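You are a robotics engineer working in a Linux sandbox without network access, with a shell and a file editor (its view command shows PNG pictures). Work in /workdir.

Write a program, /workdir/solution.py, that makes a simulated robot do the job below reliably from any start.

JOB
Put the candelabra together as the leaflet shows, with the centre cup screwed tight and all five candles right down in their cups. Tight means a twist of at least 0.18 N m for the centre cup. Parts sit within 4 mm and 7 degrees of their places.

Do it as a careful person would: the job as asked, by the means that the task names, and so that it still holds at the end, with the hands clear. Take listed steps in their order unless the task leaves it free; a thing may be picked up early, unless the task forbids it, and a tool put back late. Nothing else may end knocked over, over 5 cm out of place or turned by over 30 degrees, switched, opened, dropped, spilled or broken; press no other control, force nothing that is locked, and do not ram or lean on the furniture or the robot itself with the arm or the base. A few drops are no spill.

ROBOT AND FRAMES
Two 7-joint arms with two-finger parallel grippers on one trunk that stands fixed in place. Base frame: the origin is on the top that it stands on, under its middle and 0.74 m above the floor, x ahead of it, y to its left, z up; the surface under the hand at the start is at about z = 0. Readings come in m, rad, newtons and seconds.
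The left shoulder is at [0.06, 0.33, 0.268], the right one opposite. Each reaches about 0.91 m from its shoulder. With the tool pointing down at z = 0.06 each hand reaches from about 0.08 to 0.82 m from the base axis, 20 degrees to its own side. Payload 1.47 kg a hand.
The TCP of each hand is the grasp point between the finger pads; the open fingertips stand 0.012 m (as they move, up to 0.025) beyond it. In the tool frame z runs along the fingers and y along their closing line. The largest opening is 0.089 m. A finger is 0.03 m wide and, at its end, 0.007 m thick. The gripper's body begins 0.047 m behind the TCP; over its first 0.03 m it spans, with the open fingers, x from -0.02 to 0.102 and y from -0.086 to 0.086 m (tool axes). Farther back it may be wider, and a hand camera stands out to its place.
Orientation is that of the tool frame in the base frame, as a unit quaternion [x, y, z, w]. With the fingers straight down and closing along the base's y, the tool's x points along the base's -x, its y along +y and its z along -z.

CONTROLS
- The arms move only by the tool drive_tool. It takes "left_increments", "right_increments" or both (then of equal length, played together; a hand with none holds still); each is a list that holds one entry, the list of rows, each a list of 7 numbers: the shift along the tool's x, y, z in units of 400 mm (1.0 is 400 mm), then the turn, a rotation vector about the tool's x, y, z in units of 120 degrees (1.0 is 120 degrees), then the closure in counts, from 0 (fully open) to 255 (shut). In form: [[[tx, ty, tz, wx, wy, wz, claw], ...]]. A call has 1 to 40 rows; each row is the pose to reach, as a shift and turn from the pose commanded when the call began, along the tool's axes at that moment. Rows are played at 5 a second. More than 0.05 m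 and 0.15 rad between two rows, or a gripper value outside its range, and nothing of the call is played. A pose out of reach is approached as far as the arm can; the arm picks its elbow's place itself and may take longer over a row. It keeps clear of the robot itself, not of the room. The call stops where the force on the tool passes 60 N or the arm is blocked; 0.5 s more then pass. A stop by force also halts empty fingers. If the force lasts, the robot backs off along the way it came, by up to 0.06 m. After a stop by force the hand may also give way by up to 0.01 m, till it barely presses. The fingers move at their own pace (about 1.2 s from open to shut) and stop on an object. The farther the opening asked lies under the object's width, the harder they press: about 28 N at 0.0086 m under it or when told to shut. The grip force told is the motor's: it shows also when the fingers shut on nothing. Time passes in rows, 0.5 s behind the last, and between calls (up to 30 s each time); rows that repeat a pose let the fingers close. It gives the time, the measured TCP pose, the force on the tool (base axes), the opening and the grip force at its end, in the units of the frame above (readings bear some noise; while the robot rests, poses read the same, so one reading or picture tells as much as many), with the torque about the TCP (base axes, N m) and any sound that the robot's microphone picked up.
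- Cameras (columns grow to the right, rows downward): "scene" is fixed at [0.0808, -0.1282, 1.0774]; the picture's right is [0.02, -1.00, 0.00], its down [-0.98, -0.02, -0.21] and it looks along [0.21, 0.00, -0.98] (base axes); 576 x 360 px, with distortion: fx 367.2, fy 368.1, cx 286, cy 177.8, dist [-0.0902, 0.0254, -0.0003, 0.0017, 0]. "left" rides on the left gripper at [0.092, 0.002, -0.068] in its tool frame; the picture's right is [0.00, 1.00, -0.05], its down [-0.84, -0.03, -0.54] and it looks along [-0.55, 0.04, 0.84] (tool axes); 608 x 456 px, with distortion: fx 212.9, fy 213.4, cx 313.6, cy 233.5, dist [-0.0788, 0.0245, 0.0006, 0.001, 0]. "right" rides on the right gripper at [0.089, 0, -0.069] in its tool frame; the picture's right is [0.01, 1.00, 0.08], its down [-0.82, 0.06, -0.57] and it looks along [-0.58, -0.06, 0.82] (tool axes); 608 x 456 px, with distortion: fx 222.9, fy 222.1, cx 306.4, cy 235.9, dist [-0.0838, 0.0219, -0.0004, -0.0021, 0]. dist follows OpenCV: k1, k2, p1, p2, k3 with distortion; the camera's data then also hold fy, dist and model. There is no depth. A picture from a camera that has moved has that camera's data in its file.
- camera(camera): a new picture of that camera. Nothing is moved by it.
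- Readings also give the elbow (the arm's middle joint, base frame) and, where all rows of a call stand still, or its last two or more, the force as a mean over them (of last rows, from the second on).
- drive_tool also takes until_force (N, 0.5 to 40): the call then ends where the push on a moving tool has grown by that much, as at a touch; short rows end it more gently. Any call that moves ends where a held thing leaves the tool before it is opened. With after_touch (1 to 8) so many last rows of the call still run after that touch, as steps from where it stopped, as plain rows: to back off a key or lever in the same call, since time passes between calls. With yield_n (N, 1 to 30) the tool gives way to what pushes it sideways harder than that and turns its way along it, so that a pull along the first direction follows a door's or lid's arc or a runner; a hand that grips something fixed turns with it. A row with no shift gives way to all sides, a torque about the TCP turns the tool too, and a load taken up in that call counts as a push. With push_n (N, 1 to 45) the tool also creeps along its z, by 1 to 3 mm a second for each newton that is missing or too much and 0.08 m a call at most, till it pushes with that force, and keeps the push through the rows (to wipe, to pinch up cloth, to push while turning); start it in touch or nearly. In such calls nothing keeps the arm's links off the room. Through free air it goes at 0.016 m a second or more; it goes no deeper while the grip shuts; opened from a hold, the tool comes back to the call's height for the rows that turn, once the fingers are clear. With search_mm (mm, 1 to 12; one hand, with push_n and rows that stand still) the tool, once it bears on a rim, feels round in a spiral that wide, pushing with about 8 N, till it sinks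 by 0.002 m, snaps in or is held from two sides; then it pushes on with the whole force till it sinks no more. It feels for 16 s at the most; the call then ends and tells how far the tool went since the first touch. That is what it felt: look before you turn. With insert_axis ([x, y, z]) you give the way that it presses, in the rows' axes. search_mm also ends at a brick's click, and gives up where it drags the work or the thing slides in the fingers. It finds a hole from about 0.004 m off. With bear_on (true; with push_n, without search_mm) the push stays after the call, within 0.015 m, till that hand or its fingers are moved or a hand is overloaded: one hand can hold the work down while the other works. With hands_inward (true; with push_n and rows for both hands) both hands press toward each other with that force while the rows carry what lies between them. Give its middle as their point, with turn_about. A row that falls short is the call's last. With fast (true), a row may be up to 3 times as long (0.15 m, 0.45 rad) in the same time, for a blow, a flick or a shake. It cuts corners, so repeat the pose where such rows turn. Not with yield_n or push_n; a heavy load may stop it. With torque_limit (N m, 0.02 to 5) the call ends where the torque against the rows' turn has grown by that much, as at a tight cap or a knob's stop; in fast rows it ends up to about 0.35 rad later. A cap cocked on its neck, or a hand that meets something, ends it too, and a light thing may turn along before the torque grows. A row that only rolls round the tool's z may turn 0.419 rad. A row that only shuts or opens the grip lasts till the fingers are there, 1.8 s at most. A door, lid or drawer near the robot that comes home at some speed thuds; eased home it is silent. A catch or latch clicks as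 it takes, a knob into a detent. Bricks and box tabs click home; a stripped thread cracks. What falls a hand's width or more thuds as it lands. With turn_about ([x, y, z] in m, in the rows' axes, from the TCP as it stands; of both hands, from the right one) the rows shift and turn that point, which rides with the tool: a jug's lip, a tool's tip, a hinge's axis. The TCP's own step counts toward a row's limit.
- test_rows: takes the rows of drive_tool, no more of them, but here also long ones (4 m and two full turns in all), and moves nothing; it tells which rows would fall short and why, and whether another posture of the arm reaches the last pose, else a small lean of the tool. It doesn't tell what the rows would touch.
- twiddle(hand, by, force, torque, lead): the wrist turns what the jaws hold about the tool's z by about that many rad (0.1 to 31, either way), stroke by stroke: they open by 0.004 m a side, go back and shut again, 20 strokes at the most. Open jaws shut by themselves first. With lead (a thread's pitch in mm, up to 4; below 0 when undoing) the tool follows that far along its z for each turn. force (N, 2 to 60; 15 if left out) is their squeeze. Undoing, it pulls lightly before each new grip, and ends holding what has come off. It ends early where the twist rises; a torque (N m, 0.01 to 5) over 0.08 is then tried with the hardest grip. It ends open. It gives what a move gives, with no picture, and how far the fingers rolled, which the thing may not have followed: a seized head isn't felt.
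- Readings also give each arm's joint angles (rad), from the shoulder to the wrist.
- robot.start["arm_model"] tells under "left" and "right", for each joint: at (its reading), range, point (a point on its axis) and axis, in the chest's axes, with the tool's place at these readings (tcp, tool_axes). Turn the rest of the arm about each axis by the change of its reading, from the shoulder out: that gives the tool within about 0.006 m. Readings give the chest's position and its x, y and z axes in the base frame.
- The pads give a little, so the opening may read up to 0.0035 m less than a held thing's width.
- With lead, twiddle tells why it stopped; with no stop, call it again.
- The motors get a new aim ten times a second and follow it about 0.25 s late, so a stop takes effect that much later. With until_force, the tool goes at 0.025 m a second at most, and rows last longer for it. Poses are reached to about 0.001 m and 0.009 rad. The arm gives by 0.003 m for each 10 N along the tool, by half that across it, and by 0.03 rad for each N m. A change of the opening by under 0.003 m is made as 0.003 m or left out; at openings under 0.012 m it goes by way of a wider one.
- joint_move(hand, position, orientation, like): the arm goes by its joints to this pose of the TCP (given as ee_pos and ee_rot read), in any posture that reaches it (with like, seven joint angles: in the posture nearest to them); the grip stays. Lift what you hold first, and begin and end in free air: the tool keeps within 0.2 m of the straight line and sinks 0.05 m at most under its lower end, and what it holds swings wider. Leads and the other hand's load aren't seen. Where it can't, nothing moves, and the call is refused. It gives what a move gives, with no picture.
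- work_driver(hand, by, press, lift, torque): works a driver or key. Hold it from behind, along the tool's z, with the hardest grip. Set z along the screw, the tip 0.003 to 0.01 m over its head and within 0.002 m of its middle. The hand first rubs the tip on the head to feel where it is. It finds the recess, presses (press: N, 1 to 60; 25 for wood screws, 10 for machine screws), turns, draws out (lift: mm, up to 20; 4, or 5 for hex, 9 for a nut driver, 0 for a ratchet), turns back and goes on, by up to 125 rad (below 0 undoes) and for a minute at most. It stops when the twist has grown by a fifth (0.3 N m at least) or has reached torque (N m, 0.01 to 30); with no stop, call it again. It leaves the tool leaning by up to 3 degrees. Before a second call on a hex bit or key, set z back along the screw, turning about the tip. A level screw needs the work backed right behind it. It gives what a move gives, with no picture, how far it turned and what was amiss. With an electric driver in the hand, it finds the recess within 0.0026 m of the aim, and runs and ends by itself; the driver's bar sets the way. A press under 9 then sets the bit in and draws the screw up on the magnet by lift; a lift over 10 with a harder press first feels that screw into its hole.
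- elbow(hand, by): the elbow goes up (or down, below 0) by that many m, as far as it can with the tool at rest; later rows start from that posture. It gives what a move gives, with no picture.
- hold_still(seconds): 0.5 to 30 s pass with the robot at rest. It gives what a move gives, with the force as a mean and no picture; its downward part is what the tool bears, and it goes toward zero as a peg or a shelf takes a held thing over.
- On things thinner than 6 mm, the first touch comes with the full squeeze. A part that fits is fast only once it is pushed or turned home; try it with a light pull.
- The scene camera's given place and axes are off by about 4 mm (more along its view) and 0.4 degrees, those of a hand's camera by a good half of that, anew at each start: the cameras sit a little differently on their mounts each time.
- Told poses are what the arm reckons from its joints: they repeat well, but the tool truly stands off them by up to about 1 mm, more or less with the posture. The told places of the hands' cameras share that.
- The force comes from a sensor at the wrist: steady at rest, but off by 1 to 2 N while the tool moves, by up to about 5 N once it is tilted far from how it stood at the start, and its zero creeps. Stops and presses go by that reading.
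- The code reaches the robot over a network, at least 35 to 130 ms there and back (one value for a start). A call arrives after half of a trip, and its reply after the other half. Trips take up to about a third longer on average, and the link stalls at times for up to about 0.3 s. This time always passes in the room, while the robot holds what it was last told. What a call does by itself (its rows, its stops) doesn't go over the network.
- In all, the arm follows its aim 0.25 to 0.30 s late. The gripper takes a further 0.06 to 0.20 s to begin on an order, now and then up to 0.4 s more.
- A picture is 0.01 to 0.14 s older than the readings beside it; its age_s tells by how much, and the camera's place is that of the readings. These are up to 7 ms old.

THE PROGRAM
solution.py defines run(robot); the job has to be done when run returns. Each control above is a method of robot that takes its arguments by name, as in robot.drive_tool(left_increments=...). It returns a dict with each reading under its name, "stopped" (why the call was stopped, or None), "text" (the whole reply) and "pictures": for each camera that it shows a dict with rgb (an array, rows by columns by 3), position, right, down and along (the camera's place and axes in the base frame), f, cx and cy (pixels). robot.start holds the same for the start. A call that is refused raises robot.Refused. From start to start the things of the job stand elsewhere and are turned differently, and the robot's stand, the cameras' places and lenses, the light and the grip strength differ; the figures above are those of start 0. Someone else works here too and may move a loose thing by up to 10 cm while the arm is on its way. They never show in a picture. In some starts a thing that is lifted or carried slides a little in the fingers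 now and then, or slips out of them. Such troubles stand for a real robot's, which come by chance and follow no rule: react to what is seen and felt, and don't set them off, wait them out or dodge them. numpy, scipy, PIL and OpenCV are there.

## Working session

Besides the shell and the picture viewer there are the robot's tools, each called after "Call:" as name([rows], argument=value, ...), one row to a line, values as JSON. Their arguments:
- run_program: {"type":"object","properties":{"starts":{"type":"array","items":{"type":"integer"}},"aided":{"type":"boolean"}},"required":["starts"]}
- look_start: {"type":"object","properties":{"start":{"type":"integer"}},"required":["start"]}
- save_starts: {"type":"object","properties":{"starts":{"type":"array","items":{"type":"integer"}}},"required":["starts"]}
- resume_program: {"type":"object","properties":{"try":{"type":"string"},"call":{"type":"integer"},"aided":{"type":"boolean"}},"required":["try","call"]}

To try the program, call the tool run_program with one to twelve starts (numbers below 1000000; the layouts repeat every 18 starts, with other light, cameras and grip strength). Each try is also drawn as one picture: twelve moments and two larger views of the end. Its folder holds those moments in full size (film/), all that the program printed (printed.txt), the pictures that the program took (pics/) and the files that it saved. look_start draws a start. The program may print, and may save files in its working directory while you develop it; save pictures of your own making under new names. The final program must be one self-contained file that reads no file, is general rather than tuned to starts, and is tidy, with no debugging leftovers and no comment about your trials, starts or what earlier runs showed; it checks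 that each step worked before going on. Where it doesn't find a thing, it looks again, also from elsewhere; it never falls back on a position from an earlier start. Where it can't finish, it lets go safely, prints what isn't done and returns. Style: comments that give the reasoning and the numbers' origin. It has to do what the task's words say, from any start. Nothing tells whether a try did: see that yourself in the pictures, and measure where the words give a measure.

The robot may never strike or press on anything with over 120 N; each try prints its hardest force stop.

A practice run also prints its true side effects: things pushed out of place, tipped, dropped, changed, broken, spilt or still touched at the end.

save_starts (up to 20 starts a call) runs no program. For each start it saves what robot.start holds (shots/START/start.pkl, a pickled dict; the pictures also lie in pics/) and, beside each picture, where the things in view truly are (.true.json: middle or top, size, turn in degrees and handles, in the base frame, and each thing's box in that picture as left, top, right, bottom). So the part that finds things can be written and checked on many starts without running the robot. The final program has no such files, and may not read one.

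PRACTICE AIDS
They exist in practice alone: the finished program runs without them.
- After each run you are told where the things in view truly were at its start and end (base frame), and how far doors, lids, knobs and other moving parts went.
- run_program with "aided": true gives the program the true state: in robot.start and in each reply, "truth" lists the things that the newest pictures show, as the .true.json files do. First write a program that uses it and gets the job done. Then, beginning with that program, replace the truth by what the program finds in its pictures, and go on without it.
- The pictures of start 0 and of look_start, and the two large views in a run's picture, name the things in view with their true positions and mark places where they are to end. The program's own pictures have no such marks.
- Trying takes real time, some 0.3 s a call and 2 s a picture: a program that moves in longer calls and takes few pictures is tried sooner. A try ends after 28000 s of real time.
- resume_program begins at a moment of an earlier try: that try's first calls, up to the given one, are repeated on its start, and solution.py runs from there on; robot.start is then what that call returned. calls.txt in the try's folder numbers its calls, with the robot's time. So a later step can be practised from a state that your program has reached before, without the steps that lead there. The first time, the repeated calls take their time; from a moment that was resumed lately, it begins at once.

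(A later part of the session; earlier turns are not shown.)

```bash
cd /workdir && cat src/p5_look.py
```

```text
# ---------------------------------------------------------------------------
# Looking round
# ---------------------------------------------------------------------------

KIT = {LONG: 1, SHORT: 1, PAN: 4, BEAD: 1, CANDLE: 5, CUP: 1}
BRANCHES = (LONG, SHORT)
# The least agreement at which a part counts as seen: well over half of what it gives in its true place.
SEEN = {FOOT: 0.3, LONG: 0.3, SHORT: 0.3, PAN: 0.5, BEAD: 0.42, CANDLE: 0.47, CUP: 0.28}
STUD_TOP = 0.161


def upright(thing):
    return thing.pose[2, 2] > 0.9


def round_from_above(thing):
    return thing.shape not in BRANCHES and abs(thing.pose[2, 2]) > 0.9


def plumb(arm, point):
    """The tool at that point, straight down and rolled as it is now."""
    return shift(point) @ turn(Z, heading(arm.pose[:3, 1]) - np.pi / 2) @ DOWN


class Lookout(Planner):
    """Finds the parts and keeps their places up to date."""

    def __init__(self, robot):
        super().__init__(robot)
        self.foot, self.built = None, []  # built: the foot and all that is on it

    def look_round(self):
        """Roll each hand on the spot, to learn how far the table extends before the arms go anywhere."""
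        for arm in self.arms:
            start = arm.pose
            for roll in (110 * DEG, -110 * DEG):
                with contextlib.suppress(NoWay):
                    self.travel(arm, start @ turn(Z, roll), yielding=True)
                    self.table.carve(arm.look())

    def survey(self, again):
        """Pictures of the whole table; each time again they are taken from another side."""
        views, bearing = [], again * 2.1 if again else None
        for arm in self.arms[::-1]:
            for row, y in enumerate((0.09, 0.29, 0.5)):
                for x in (0.58, 0.38, 0.18)[::(-1) ** row]:
                    point = np.array([x, np.sign(arm.shoulder[1]) * y, self.table.level])
                    if self.table.inset(point) > 0:
                        view = self.look_at(point, 0.4, [arm], bearing)
                        views.append(view or self.look_at(point, 0.45, None, bearing))
        self.table.place_leaflet()
        return [view for view in views if view]

    def circle(self, point, distances, arms=None):
        """Pictures of a point from all round, one for each distance."""
        views = (self.look_at(point, distance, arms, 2 * np.pi * index / len(distances))
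                 for index, distance in enumerate(distances))
        return [view for view in views if view]

    def identify(self, thing):
        """Tell from close by how a part lies, and how well it agrees then."""
        shape, others = thing.shape, [t for t in self.things if t is not thing]
        close = max(0.2, 2 * shape.radius)
        views = self.circle(thing.middle, [close] * 3) or self.circle(thing.middle, [close + 0.1] * 3)
        # A branch's line is plain from afar; for the small parts every heading is tried.
        stride, swing = (np.pi, 6 * DEG) if shape in BRANCHES else (60 * DEG, 30 * DEG)
        fits = []
        for rest, period in RESTS[shape] if views else ():
            for yaw in heading(thing.pose[:3, 0]) + np.arange(0, period or 1, stride):
                pose = shift(thing.middle) @ turn(Z, yaw) @ rest @ shift(-shape.middle)
                guess = Thing(shape, rested(shape, pose, self.table.level))
                # Unlikely rests have to fit clearly better: on its head (but for a flat pan), or leaning on
                # something (but for a candle, which falls beside its block).
                doubt = 0.06 * (rest is INVERTED and shape is not PAN)
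                fits.append((track([guess], views, others, 0.024, swing * bool(period)), doubt, copy.copy(guess)))
                if shape is not FOOT and fits[-1][0] > 0.4 * max(fit[0] for fit in fits):
                    fits.append((prop_up(guess, views, others), doubt + 0.1 * (shape is not CANDLE), guess))
        possible = [(score, doubt, guess.pose) for score, doubt, guess in fits
                    if guess.cloud[:, 2].min() > self.table.level - 3 * MM and not pierces(guess, others)
                    and (shape.colour == "silver" or has_its_colour(guess, views))]  # silver mirrors what is near
        score, _, thing.pose = max(possible, key=lambda fit: fit[0] - fit[1], default=(0, 0, thing.pose))
        return score

    def find(self, wanted, views, fallen=False):
        """Those parts of the wanted shapes that the pictures show; they join the known things."""
        plan, found = Plan(self.table, views, self.things), []
        for shape in (shape for shape in (FOOT, *KIT) if shape in wanted):
            count, refuted = wanted.count(shape), []
            for score, thing in candidates(shape, plan, views, self.things):
                if count == 0 or len(refuted) == 4:
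                    break
                # A fallen part may lie on one of another kind.
                rivals = refuted + [t for t in self.things if t.shape is shape or not fallen]
                if score < SEEN[shape] / 3 or hugs(thing, rivals):
                    continue
                proposal = copy.copy(thing)
                self.things.append(thing)
                if fallen or shape is CUP or score < SEEN[shape] or not upright(thing):
                    score = self.identify(thing)
                elif shape is CANDLE:  # the holes of its block end 4 mm above the table
                    thing.pose = shift(4 * MM * Z) @ thing.pose
                if score < SEEN[shape] + 0.15 * hugs(thing, self.things):
                    self.things.remove(thing)
                    refuted.append(proposal)
                else:
                    self.table.claim(thing)
                    found.append(thing)
                    count -= 1
        return found

    def has_strayed(self, thing, views):
        """Whether the pictures show that a thing is gone from its place. If it was only nudged, they are followed."""
        shown, others, nudged = clearest(thing, views, 4), [t for t in self.things if t is not thing], copy.copy(thing)
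        if len(shown) < 2:
            return False
        score = track([nudged], shown, others, 0.012, 0 if round_from_above(thing) else 0.012 / thing.shape.radius)
        if score > SEEN[thing.shape] and apart(nudged.pose, thing.pose) > 5 * MM:
            thing.pose = nudged.pose
        return score < 0.8 * SEEN[thing.shape]

    def find_again(self, thing):
        """The pose of a thing that isn't where it was: look close by first, then all over the table."""
        last = thing.middle * (1, 1, 0) + self.table.level * Z
        for attempt in range(4):
            # While the hands look for it, it stays among the obstacles.
            views = self.survey(attempt - 1) if attempt else self.circle(last, [0.42] * 4)
            # In falling, it may have knocked others out of place.
            lost = [thing] + [t for t in self.things if t not in self.built + [thing]
                              and (attempt or norm(t.middle - last) < 0.3) and self.has_strayed(t, views)]
            everything, poses = self.things, {}
            self.things = [t for t in everything if t not in lost + self.built * (thing is self.foot)]
            try:
                found = self.find([t.shape for t in lost], views, fallen=thing is not self.foot)
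            finally:
                self.things = everything
            pairs = itertools.product(lost, found)
            for old, new in sorted(pairs, key=lambda pair: norm(pair[0].middle - pair[1].middle)):
                if old.shape is new.shape and old not in poses and new in found:
                    poses[old] = new.pose
                    found.remove(new)
            for stray in lost[1:]:
                stray.pose = poses.get(stray, stray.pose)
            if thing in poses:
                return poses[thing]
        raise Hopeless(f"the {thing.shape.name} is nowhere to be seen")

    def sight_post(self, views):
        """Find which way the foot's square post faces."""
        post = [view.near(carry(self.foot.pose, 0.125 * Z), 0.03) for view in views]
        poses = self.foot.pose @ turn(Z, np.arange(-45, 45, 3) * DEG)
        scores = [agreement([Thing(FOOT, pose)], post)[0] for pose in poses]
        self.foot.pose = poses[ndimage.gaussian_filter1d(scores, 1, mode="wrap").argmax()]
        refine([self.foot], post, [0, 0, 0, 0, 0, 2 * DEG], reaches=(2, 1.5))

    def circle_post(self, arms=None):
        """Five sides, so that each picture sees the square at another angle."""
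        return self.circle(carry(self.foot.pose, 0.13 * Z), (0.22, 0.15, 0.22, 0.15, 0.22), arms)

    def feel_level(self, arm):
        """Touch the foot's stud with the shut fingers: that gives the table's level."""
        over = plumb(arm, carry(self.foot.pose, (STUD_TOP + fingertip(0)) * Z))
        self.travel(arm, shift(0.02 * Z) @ over)
        arm.open_to(0)
        touched = arm.feel(shift(-0.008 * Z) @ over, 2, step=MM)
        level = place(arm.pose)[2] - fingertip(0) - STUD_TOP
        arm.move(shift(0.03 * Z) @ over)
        if not touched:
            raise Trouble("the foot's stud is not where it was seen")
        self.table.level, self.foot.pose = level, rested(FOOT, self.foot.pose, level)

    def calibrate(self):
        """Learn how each hand's camera sits, from pictures all round the foot."""
        foot, taken = self.foot, []
        for arm in sorted(self.arms, key=lambda arm: norm(arm.shoulder - foot.middle)):
            arm.mount.error = np.eye(4)
            views = self.circle_post([arm])
            if len(views) < 2:
                continue
            seek([foot], views, 0.012)
            for _ in range(2):
                refine([foot], views, [5 * MM, 5 * MM, 5 * MM * (not taken), 0, 0, 0],
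                       mount=arm.mount, reaches=(5, 3, 2, 1.5))
                if not taken:
                    self.sight_post(views)
            if min(agreement([foot], [view])[0] for view in views) < SEEN[FOOT]:
                raise Trouble("the foot can't be made out clearly")
            if not taken:
                self.feel_level(arm)
                refine([foot], views, [2 * MM, 2 * MM, 0, 0, 0, 0], mount=arm.mount)
            taken += views
        self.sight_post(taken)

    def missing(self):
        return list((collections.Counter(KIT) - collections.Counter(t.shape for t in self.things)).elements())

    def take_stock(self):
        """Find the foot, calibrate on it, then find the other parts."""
        views = [arm.first_view for arm in self.arms]
        self.look_round()
        for again in range(4):
            with contextlib.suppress(Trouble):
                views = self.survey(again) + views * (again == 0)
                if not self.built:
                    self.things = []
                    for self.foot in self.find([FOOT], views):
                        self.calibrate()
                        self.built = [self.foot]
                if self.built and len(self.missing()) == len(self.find(self.missing(), views)):
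                    return
        raise Hopeless("not found: " + ", ".join(shape.name for shape in (self.missing() if self.built else [FOOT])))

    def sight_stand(self, views):
        """Bring the place of the foot and all on it up to date. Tells whether it is still about there."""
        if not views:
            return False
        before = [thing.pose for thing in self.built]
        seek(self.built, views, 0.012, others=self.things)
        for thing in self.built:
            if thing.shape in BRANCHES:  # each has 6 degrees of play to either side on the post
                group = [thing] + [t for t in self.built if abs(carry(inv(thing.pose), t.middle)[0]) > 0.05]
                swings = about(thing.middle, turn(Z, span(14 * DEG, 0.5 * DEG)))
                best = swings[agreement(group, views, swings, self.things, blur=1).argmax()]
                for member in group:
                    member.pose = best @ member.pose
                refine(group, views, [0, 0, 0, 0, 0, DEG], self.things, reaches=(2.5, 1.5))
        if track(self.built, views, self.things, 0, DEG * (len(self.built) > 1)) > SEEN[FOOT]:
            return True
        for thing, pose in zip(self.built, before):
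            thing.pose = pose
        return False

    def regain_stand(self):
        """Make sure of the stand's place after a mishap, which may have shifted or turned it."""
        if self.sight_stand(self.circle(self.foot.middle, [0.35] * 2)):
            return
        motion = shift(place(self.find_again(self.foot)) - place(self.foot.pose))
        for thing in self.built:
            thing.pose = motion @ thing.pose
        bare = len(self.built) == 1
        views = self.circle_post() if bare else self.circle(self.foot.middle, [0.35] * 3)
        if views:
            track(self.built, views, self.things, 0.004, 0 if bare else np.pi)
        if not self.sight_stand(views):
            raise Trouble("the foot can't be made out clearly")
        if bare:
            self.sight_post(views)
```

```bash
cd /workdir && sed -n 546,590p runs/062_start3016/calls.txt | tr '\n' ';'; cat dev/pics.py; cat dev/build.sh; python3 dev/pics.py runs/062_start3016 550 552 566 569 572 574 576 579
```

```text
546 1289.2 s test_rows;547 1290.8 s drive_tool;548 1292.2 s joint_move;549 1294.2 s joint_move;550 1294.2 s camera;551 1295.3 s joint_move;552 1295.4 s camera;553 1297.7 s joint_move;554 1301.8 s drive_tool;555 1307.2 s drive_tool;556 1312.7 s drive_tool;557 1318.1 s drive_tool;558 1323.6 s drive_tool;559 1329.1 s drive_tool;560 1334.5 s drive_tool;561 1340.0 s drive_tool;562 1341.4 s drive_tool;563 1343.7 s drive_tool;564 1345.3 s drive_tool;565 1346.9 s drive_tool;566 1347.0 s camera;567 1348.9 s joint_move;568 1350.7 s drive_tool;569 1350.8 s camera;570 1353.6 s joint_move;571 1356.1 s joint_move;572 1356.2 s camera;573 1361.8 s joint_move;574 1361.8 s camera;575 1364.5 s joint_move;576 1364.5 s camera;577 1368.1 s joint_move;578 1371.3 s joint_move;579 1371.4 s camera;580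 1374.4 s joint_move;581 1374.5 s camera;582 1377.9 s joint_move;583 1380.3 s joint_move;584 1381.4 s joint_move;585 1384.0 s joint_move;586 1386.7 s drive_tool;587 1386.8 s camera;588 1388.3 s joint_move;589 1392.3 s joint_move;590 1393.4 s joint_move;import sys,glob,cv2,numpy as np,os
d=sys.argv[1]; want=[int(a) for a in sys.argv[2:]]
calls=[int(l.split()[0]) for l in open(d+'/calls.txt') if 'camera' in l]
P=sorted([p for p in glob.glob(d+'/pics/*.png') if not os.path.basename(p).startswith('000')],key=lambda p:int(os.path.basename(p).split('_')[0]))
assert len(P)==len(calls),(len(P),len(calls))
ims=[]
for c in want:
    im=cv2.imread(P[calls.index(c)]); cv2.putText(im,'%d %s'%(c,os.path.basename(P[calls.index(c)])),(5,20),0,0.6,(0,255,255),2); ims.append(im)
while len(ims)%3: ims.append(0*ims[0])
cv2.imwrite('view/pics.png',np.vstack([np.hstack(ims[i:i+3]) for i in range(0,len(ims),3)]))
#!/bin/bash
cd /workdir; cat src/p[1-9]*.py dev/log.py > solution.py; python3 -c "
import solution"
```

View /workdir/view/pics.png

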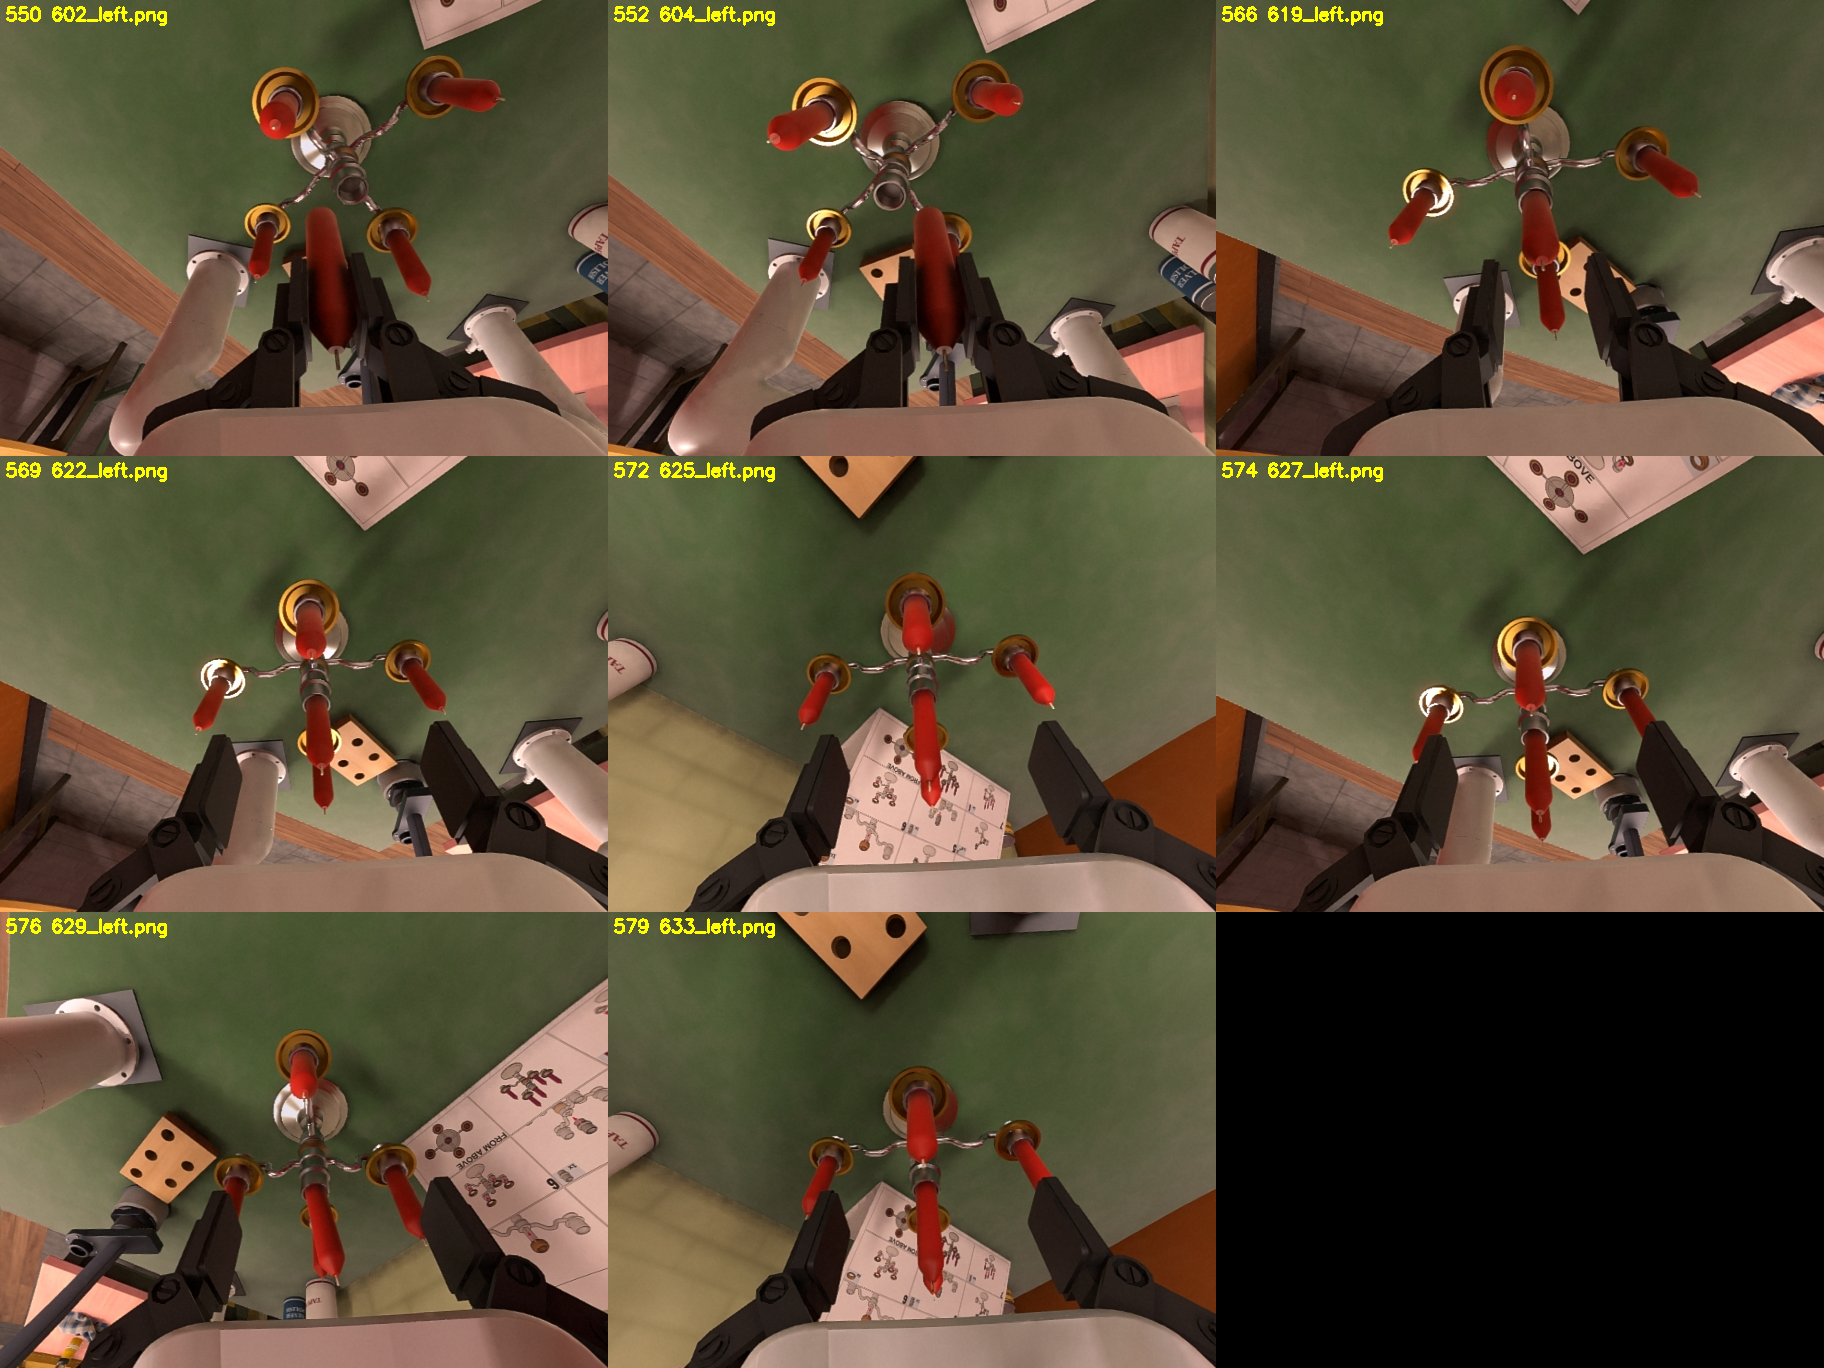

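```bash
cd /workdir && cat src/p6_handle.py
```

```text
# ---------------------------------------------------------------------------
# Handling the parts
# ---------------------------------------------------------------------------

PLAY = 0.02  # the jaws open that much wider than the part
HOVER = 0.06  # the hand takes a last look from that far off
BARRED = 9.0  # the cost of what can't be done
STOPOVER = 0.6  # the cost of setting a part down on its way, where a hand can take it afresh
# Let go like this, a pan falls the right way up, and a branch, which tips at 151 degrees, onto its side.
ON_EDGE = {PAN: turn(X, 77 * DEG), LONG: turn(X, 140 * DEG), SHORT: turn(X, 140 * DEG)}
# Lifted by a socket, a branch would pry the jaws open. Raised no more than this, its far end stays on the table.
DRAGGED = shift(0.012 * Z)


class Grasp:
    """A hold across a round stretch of a part, with the tool at a slant to that stretch's axis, the frame's z."""

    def __init__(self, slant, sides, frame, width, floor, bite=6 * MM):
        tool, ahead = turn(Y, slant) @ DOWN, -1 if slant > 0 else 1
        corner = carry(tool, np.array([ahead * 0.015, 0, fingertip(width)]))  # the lowest one of the pads
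        # The nearer the slant is to 45 degrees, the more that corner alone touches the part, so it goes on the axis.
        past = np.clip(-bite / np.tan(1.99 * abs(slant) + 1e-6), -0.015, 0.015)
        self.tool, self.width = frame @ shift((ahead * past, 0, floor) - corner) @ tool, width
        self.slant = abs(slant)
        self.spins = turn(Z, np.arange(sides) * 2 * np.pi / sides)  # the part offers this hold from so many sides


def grasps(shape, sides, *holds):
    """The holds at all slants at which the hand's body and camera stay clear of the part."""
    slants = np.array([0, 12, -12, 22, -22, 32, -32, 41, -41, 52, 62, -62, 90, -90]) * DEG
    return [grasp for grasp in (Grasp(slant, sides, *hold) for hold in holds for slant in slants)
            if box_gap(carry(inv(grasp.tool), shape.cloud), hand_boxes(grasp.width)[6:]).min() > 3 * MM]


# Each hold gives its frame, its width, and the height in that frame down to which the fingers reach: just clear of the
# table, of a collar or bow, or of the candles next door.
GRASPS = {LONG: grasps(LONG, 2, (UPRIGHT, 0.032, 0.003), (INVERTED, 0.032, -0.016)),
          SHORT: grasps(SHORT, 2, (UPRIGHT, 0.032, 0.003), (INVERTED, 0.032, -0.016)),
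          BEAD: grasps(BEAD, 16, (UPRIGHT, 0.037, 0.003)),
          PAN: grasps(PAN, 16, (UPRIGHT, 0.055, 0.002), (INVERTED, 0.055, -0.009, 2 * MM)),  # its rim is only 6 mm high
          CUP: grasps(CUP, 16, (UPRIGHT, 0.0285, 0.028), (INVERTED, 0.034, -0.028)),
          CANDLE: grasps(CANDLE, 16, (UPRIGHT, 0.021, 0.058), (INVERTED, 0.021, -0.04))}


def socket_grasps(shape, rolls):
    arm, floor = {LONG: (0.115, 0.022), SHORT: (0.085, 0.029)}[shape]
    frames = [shift(x * X) @ turn(Z, roll * DEG) for x, roll in lattice((-arm, arm), rolls)]
    return grasps(shape, 1, *((frame, 0.028, floor) for frame in frames))


# With the jaws closing along a branch, a fallen one can be rolled back up.
BY_SOCKET = {shape: socket_grasps(shape, (-90, 90)) for shape in BRANCHES}
BRACES = [grasp for grasp in socket_grasps(LONG, range(0, 360, 30)) if 20 * DEG < grasp.slant < 70 * DEG]
COLLAR = Grasp(0, 16, UPRIGHT, 0.034, 0.0155)  # where the pads have most leverage on the centre cup
POKES = [Grasp(slant * DEG, 12, UPRIGHT, 0, 0.003) for slant in (0, 20, -20, 40, -30)]  # shut fingers, to push with

# The start and the goal are poses of the part, turned about its axis to suit the hand.
# It is either fitted to its seat, or carried or dragged to a spot on the table.
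Move = collections.namedtuple("Move", "cost arm grasp start goal kind", defaults=[None] * 5)


class Seat:
    """Where a part belongs on another, and how far above that place it comes free."""

    def __init__(self, part, base, offset, depth):
        self.part, self.base, self.offset, self.depth = part, base, offset, depth

    @property
    def pose(self):
        return self.base.pose @ self.offset

    @property
    def aligned(self):
        """Its pose, turned about the upright as the part now is."""
        return self.pose @ turn(Z, heading((inv(self.pose) @ self.part.pose)[:3, 0]))

    @property
    def grips(self):
        """Whether the part is a candle stuck in its socket: pulling at it would lift the whole stand."""
        return self.part.shape is CANDLE and norm(place(self.part.pose) - place(self.pose)) < self.depth - 5 * MM


class Handler(Lookout):
    """Chooses hand and grasp, picks parts up and sets them down."""

    def __init__(self, robot):
        super().__init__(robot)
        self.mishaps = 0  # in the present step

    def tools(self, grasp, poses):
        """Tool poses that hold a part at these poses, raised if the fingers would graze the table."""
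        tools = poses @ grasp.tool
        lowest = carry(tools, lattice((-0.016, 0.016), (-grasp.width / 2, grasp.width / 2), [fingertip(grasp.width)]))
        return shift((self.table.level + 0.002 - lowest[..., 2].min(-1)).clip(0, None)[..., None] * Z) @ tools

    def beside(self, seat):
        """The obstacles for a hand at a seat: all but the post or socket itself."""
        points = self.obstacles([seat.part])
        return points[norm((points - place(seat.pose))[:, :2]) > 0.021]

    def efforts(self, arm, grasp, poses, points):
        """For each pose of a part: the least cost of holding it there, and that pose turned about its axis to suit."""
        spun_poses = poses[:, None] @ grasp.spins
        tools = self.tools(grasp, spun_poses.reshape(-1, 4, 4))
        # The jaws come from above, and close as level as the part's sides allow.
        cost = BARRED * ((abs(tools[:, 2, 1]) > np.pi / len(grasp.spins)) | (tools[:, 2, 2] > -0.4))
        for way in (0 * Z, -HOVER * tools[:, :3, 2], 2 * HOVER * Z):
            left = cost < TOO_RISKY
            if left.any():
                risk = self.judge(arm, grasp.width + PLAY, points, alone=True)
                cost[left] = np.maximum(cost[left], risk((shift(way) @ tools)[left]))
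        cost += np.where(cost < TOO_RISKY, cost ** 3, BARRED)  # a near miss is worse than a stopover
        # Of equally safe grasps, take a plain one near the hand, at an easy distance from the shoulder.
        cost += 0.35 * min(grasp.slant, 0.6) + 0.1 * arm.miss(tools) + abs(tools[:, 2, 1])
        cost += 0.3 * abs(norm((place(tools) - arm.shoulder)[:, :2]) - 0.4)
        cost += sum(0.4 * pinch(apart(tool, tools), 0.06) for tool in arm.tried)  # so that another gets its turn
        cost = cost.reshape(len(poses), -1)
        return cost.min(1), spun_poses[np.arange(len(poses)), cost.argmin(1)]

    def least_efforts(self, thing, poses, onward=lambda arm, grasp: 0):
        """For each pose of a thing, the least cost of taking it there and going on with that hand and grasp."""
        points, least = self.obstacles([thing]), np.full(len(poses), BARRED)
        for arm, grasp in itertools.product(self.arms, GRASPS[thing.shape]):
            if onward(arm, grasp) < BARRED:
                least = np.minimum(least, self.efforts(arm, grasp, poses, points)[0] + onward(arm, grasp))
        return least

    def takings(self, thing, choice=GRASPS):
        """The ways to take a thing from where it is, the cheapest first."""
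        points, moves = self.obstacles([thing]), []
        for arm, grasp in itertools.product(self.arms, choice[thing.shape]):
            (cost,), (start,) = self.efforts(arm, grasp, thing.pose[None], points)
            moves.append(Move(cost, arm, grasp, start))
        return sorted(moves, key=lambda move: move.cost)

    def access(self, thing):
        return self.takings(thing)[0].cost

    def fitting(self, seat, arm, grasp):
        """The cost of putting a part on its seat with that hand and grasp, and its pose there."""
        # The cup has to be spun about the tool's axis. For the rest, a slight slant adds to the arms' reach;
        # but a slanted arm gives way sideways as it presses, so 22 degrees cost more than a stopover.
        if grasp.slant > 25 * DEG * (seat.part.shape is not CUP):
            return BARRED, None
        (cost,), (pose,) = self.efforts(arm, grasp, seat.pose[None], self.beside(seat))
        return cost + 7 * grasp.slant ** 2, pose

    def reach(self, seat):
        return min(self.fitting(seat, arm, grasp)[0] for arm in self.arms for grasp in GRASPS[seat.part.shape])

    def room(self, thing, poses):
        """How far a thing would be from all else at these poses, seen from above."""
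        outlines = carry(poses, thing.shape.cloud[::7])[..., :2]
        return cKDTree(self.obstacles([thing])[:, :2]).query(outlines, distance_upper_bound=0.1)[0].min(1)

    def spots(self, thing, rest):
        """Poses to set a part down at: away from the branches, close by, and best where both hands reach."""
        shape = thing.shape
        yaws = np.arange(0, 360, 45) if rest is not UPRIGHT else np.arange(0, 180, 22.5 if shape in BRANCHES else 180)
        points = lattice(np.arange(0.1, 0.7, 0.04), span(0.68, 0.04), [0])
        points = points[(self.table.inset(points) > 0.12) & (norm((points - self.foot.middle)[:, :2]) > 0.19)]
        poses = rested(shape, turn(Z, yaws * DEG) @ rest @ shift(-shape.middle), self.table.level)
        poses, points = (shift(points)[:, None] @ poses).reshape(-1, 4, 4), points.repeat(len(yaws), 0)
        room = self.room(thing, poses) - 0.025 * (rest is not UPRIGHT)  # what lies needs more, to roll or topple
        cost = norm(points - 0.3 * X) + 0.3 * norm((points - thing.middle)[:, :2])
        cost += (room < 0.025) - 2 * room.clip(0, 0.06)
        return poses[np.argsort(cost)[:np.clip((room > 0.025).sum(), 1, 16 * len(yaws))]]

    def plan(self, seat, aside):
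        """The next move of a part toward its seat, if there is any; with aside, one that leaves it on the table.

        The goals come in stages: 0 is the seat, 1 upright on the table, 2 on its side there, 3 upside down.
        """
        part, shape, points = seat.part, seat.part.shape, self.obstacles([seat.part])
        if self.reach(seat) >= BARRED:
            raise NoWay(f"neither hand reaches the place of the {shape.name}")

        @cache
        def goals(stage):
            """Their poses on the table, and the cost that remains after each."""
            poses = self.spots(part, (UPRIGHT, ON_EDGE.get(shape, LYING), INVERTED)[stage - 1])
            if stage == 2 and shape in BRANCHES:  # from there it is dragged upright
                return poses, STOPOVER
            remains = self.least_efforts(part, poses, lambda arm, grasp: delivery(stage - 1, arm, grasp)[0])
            return poses, remains + STOPOVER

        @cache
        def delivery(stage, arm, grasp):
            """The cost to the end and the best goal, once the part is held that way."""
            if stage == 0:
                return self.fitting(seat, arm, grasp)
            poses, remains = goals(stage)
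            costs, poses = self.efforts(arm, grasp, poses, points)
            return (costs + remains).min(), poses[(costs + remains).argmin()]

        best = Move(BARRED)
        for stage, move in itertools.product(range(aside, 4 if part.pose[2, 2] < -0.5 else 3), self.takings(part)):
            if move.cost + stage * (STOPOVER + 0.4) < best.cost:  # a stopover's two further grasps cost 0.4 at least
                onward, goal = delivery(stage, move.arm, move.grasp)
                if move.cost + onward < best.cost:
                    best = move._replace(cost=move.cost + onward, goal=goal, kind="carry" if stage else "fit")
        # A standing branch is dragged only if further looks have shown no more room round its hub.
        if not best.arm and shape in BRANCHES and (self.mishaps > 1 or not upright(part)):
            return self.plan_drag(part)
        return best

    def plan_drag(self, branch):
        """A move that stands a branch up by a socket and draws it to where its hub can be had."""
        shape, points, steps = branch.shape, self.obstacles([branch]), lattice(span(0.06, 0.03), span(0.06, 0.03), [0])
        goals = rested(shape, shift(branch.middle + steps) @ turn(Z, heading(branch.pose[:3, 0])), self.table.level)
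        remains = self.least_efforts(branch, goals).clip(None, 2) + 5 * norm(steps)
        remains += 3 * pinch(self.room(branch, goals), 0.015)
        # It tips over at about 40 degrees, so from 25 it rocks down onto its feet.
        roll = np.arcsin(branch.pose[2, 1].clip(-1, 1)).clip(-25 * DEG, 25 * DEG)
        goals, best = rested(shape, goals @ turn(X, roll), self.table.level), Move(BARRED)
        for move in self.takings(branch, BY_SOCKET):
            if move.cost + remains.min() < best.cost:
                costs = self.efforts(move.arm, move.grasp, goals, points)[0] + remains
                way = straight(branch.pose, goals[costs.argmin()], ROW_SHIFT)
                cost = costs.min() + self.efforts(move.arm, move.grasp, DRAGGED @ way, points)[0].max(initial=move.cost)
                if cost < best.cost:
                    best = move._replace(cost=cost, goal=way[-1], kind="drag")
        return best

    def take(self, thing, move):
        """Shut the fingers on a thing, after a last look at it."""
        arm, grasp, shape, thing.pose = move.arm, move.grasp, thing.shape, move.start
        arm.tried.append(self.tools(grasp, move.start))
        arm.open_to(grasp.width + PLAY)
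        for _ in range(3):
            self.travel(arm, self.tools(grasp, thing.pose) @ shift(-HOVER * Z))
            before, swing = thing.pose, 0 if round_from_above(thing) else 0.01 / shape.radius
            if track([thing], [arm.look()], self.things, 0.015, swing) < SEEN[shape]:
                thing.pose = before
                raise Trouble(f"the {shape.name} is not where it was")
            if norm(carry(before, shape.cloud) - thing.cloud).max() < 6 * MM:
                break
        tool = self.tools(grasp, thing.pose)
        if arm.feel(tool, 5) and arm.miss(tool) < 0.015:  # a fingertip on a neighbour's rim may get past with less play
            arm.move(arm.aim @ shift(-4 * MM * Z))
            arm.open_to(grasp.width + PLAY / 3)
            arm.feel(tool, 5, step=1.5 * MM)
        if arm.miss(tool) > 3 * MM:
            raise Trouble(f"the {arm.name} hand met something on its way to the {shape.name}")
        arm.open_to(0)
        # The pads give, so the opening may read up to 3.5 mm under the part's width.
        if not -5 * MM < arm.opening - grasp.width < 3 * MM:
            raise Trouble(f"the {shape.name} is not between the fingers as it should be")
        arm.held, arm.grasp, arm.grip, arm.width = thing, grasp, inv(arm.pose) @ thing.pose, arm.opening
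        arm.grip[1, 3] -= carry(arm.grip @ grasp.tool, 0.02 * Z)[1]  # the jaws centre it

    def pick(self, thing, move):
        """Take a thing and lift it. Under a branch or the other arm's shoulder, draw it out sideways first."""
        arm = move.arm
        self.take(thing, move)
        risk, low = self.judge(arm, arm.opening, self.obstacles([thing])), shift(0.035 * Z) @ arm.aim
        steps = np.vstack([0 * X, *spun([0.04 * X, 0.08 * X], Z, 12)])
        ways = [shift(np.r_[np.linspace(0, step, 4), np.linspace(step, step + 0.12 * Z, 7)]) @ low for step in steps]
        costs = np.array([risk(way).max() for way in ways]) + 6 * norm(steps)
        fair = (index for index in np.argsort(costs) if costs[index] < 1 and arm.reaches(ways[index]))
        step = steps[next(fair, costs.argmin())]
        corners = [low, shift(step) @ low] if step.any() else []
        arm.move(*corners, shift(step + HOVER * Z) @ arm.aim)
        arm.tried.append(self.tools(move.grasp, move.goal))

    def drag(self, branch, move):
        arm = move.arm
        self.take(branch, move)
        tool, arm.held = move.goal @ inv(arm.grip), None  # after a mishap it is to be let go, not carried off
        arm.move(DRAGGED @ arm.aim)
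        arm.feel(DRAGGED @ tool, 12)
        arm.feel(inv(DRAGGED) @ arm.aim, 3, step=1.5 * MM)
        self.let_go(arm)
        branch.pose = move.goal

    def nudge(self, part):
        """Shift a part that no grasp gets at by 40 mm toward more room: from behind, or a pan by its hole."""
        ways, options = spun(X, Z, 12)[:, 0], []
        goals = shift(0.04 * ways) @ part.pose
        remains = self.least_efforts(part, goals).clip(None, 3) + 3 * pinch(self.room(part, goals), 0.08)
        along, across = ((part.cloud - part.middle) @ axes.T for axes in (ways, np.cross(Z, ways)))
        behind = (along * (abs(across) < 0.015)).min(0)[:, None] - 0.03  # leaves the fingers some 12 mm off it
        starts = [(behind * ways, self.obstacles())] + [(0 * ways, self.obstacles([part]))] * (part.shape is PAN)
        underside = np.r_[part.middle[:2], part.cloud[:, 2].min()]
        for arm, poke, (offsets, points) in itertools.product(self.arms, POKES, starts):
            costs, spots = self.efforts(arm, poke, shift(underside + offsets), points)
            tools, risk = self.tools(poke, spots), self.judge(arm, 0, self.obstacles([part]), alone=True)
            risks = np.max([risk(shift(0.052 * ways) @ tools @ shift(back * Z)) for back in (0, -HOVER)], 0)
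            options += zip(costs + risks + BARRED * (risks > 1) + remains, itertools.repeat(arm), tools, ways)
        cost, arm, tool, way = min(options, key=lambda option: option[0])
        if cost > BARRED:
            raise NoWay(f"neither hand gets at the {part.shape.name}")
        arm.tried.append(tool)
        arm.open_to(0)
        if arm.opening > 3 * MM:
            raise Trouble(f"something is between the fingers of the {arm.name} hand")
        self.travel(arm, tool @ shift(-HOVER * Z))
        arm.feel(tool, 4)
        if arm.miss(tool) < 0.01:
            arm.feel(shift(0.052 * way) @ arm.aim, 6)
            arm.move(shift(-4 * MM * way) @ arm.aim)
        arm.feel(arm.aim @ shift(-HOVER * Z), 12)
        part.pose = shift(0.04 * way) @ part.pose

    def sight_held(self, arm, views):
        """Measure how the part sits between the pads, where it may have slid or swivelled. Tells whether it is seen."""
        tool, thing = arm.pose, Thing(arm.held.shape, arm.pose @ arm.grip)
        views = [view.carried(tool) for view in views]
        pads, swivel = tool @ shift(0.015 * Z), 3 * DEG * (thing.shape in BRANCHES)
        x, z, pitch, yaw = lattice(span(6 * MM, 1.5 * MM), np.arange(-6, 16, 1.5) * MM, span(8 * DEG, 4 * DEG),
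                                   span(2 * swivel, 2 * DEG)).T
        slides = np.c_[x, 0 * x, z]
        motions = pads @ shift(slides) @ turn(Y, pitch) @ turn(Z, yaw) @ inv(pads)
        # From the hand's own camera many mixes of these look alike, so each mm or degree has to add 0.02 to the
        # agreement. Less will do for a slide the way the weight pulls, above all against more than one background.
        doubts = 0.02 * (norm(slides @ tool[:3, :3].T * (1, 1, 0.5 / len(views))) / MM + abs(pitch) / DEG)
        thing.pose = motions[(agreement([thing], views, motions, blur=1.5) - doubts).argmax()] @ thing.pose
        refine([thing], views, [MM, MM, MM / 2, DEG, DEG, swivel], frame=pads)
        if agreement([thing], views)[0] < SEEN[thing.shape] / 2:
            return False
        arm.grip = inv(tool) @ thing.pose
        return True

    def let_go(self, arm):
        arm.held = None
        arm.open_to(arm.opening + PLAY)
        arm.move(arm.aim @ shift(-0.07 * Z))

    def set_down(self, arm, goal):
        thing = arm.held
        self.travel(arm, shift(0.04 * Z) @ goal @ inv(arm.grip))
        self.sight_held(arm, [arm.look()])
        tool = goal @ inv(arm.grip)
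        arm.move(shift(0.02 * Z) @ tool)
        arm.feel(shift(-3 * MM * Z) @ tool, 3, step=1.5 * MM)
        self.let_go(arm)
        thing.pose = goal

    def put_away(self, arm):
        """Set the held part down on any free spot; if there is no way to one, gently on what is below it."""
        thing = arm.held
        for rest in (UPRIGHT, LYING):
            costs, goals = self.efforts(arm, arm.grasp, self.spots(thing, rest), self.obstacles([thing]))
            for index in np.argsort(costs)[:min(4, (costs < BARRED).sum())]:
                with contextlib.suppress(NoWay):
                    self.set_down(arm, goals[index])
                    return
        arm.feel(rested(thing.shape, thing.pose, self.table.level - 3 * MM) @ inv(arm.grip), 3)
        self.let_go(arm)

    def free_hands(self):
        """Back the hands out of whatever they are at, and set down what they hold."""
        for arm in self.arms:
            low = place(arm.pose)[2] < 0.28
            if low and not arm.held and arm.claw == 255:
                arm.open_to(arm.opening + PLAY)
            if low:
                arm.feel(shift(HOVER * Z) @ arm.aim if arm.held else arm.aim @ shift(-HOVER * Z), 12)
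            if arm.held:
                self.put_away(arm)
```

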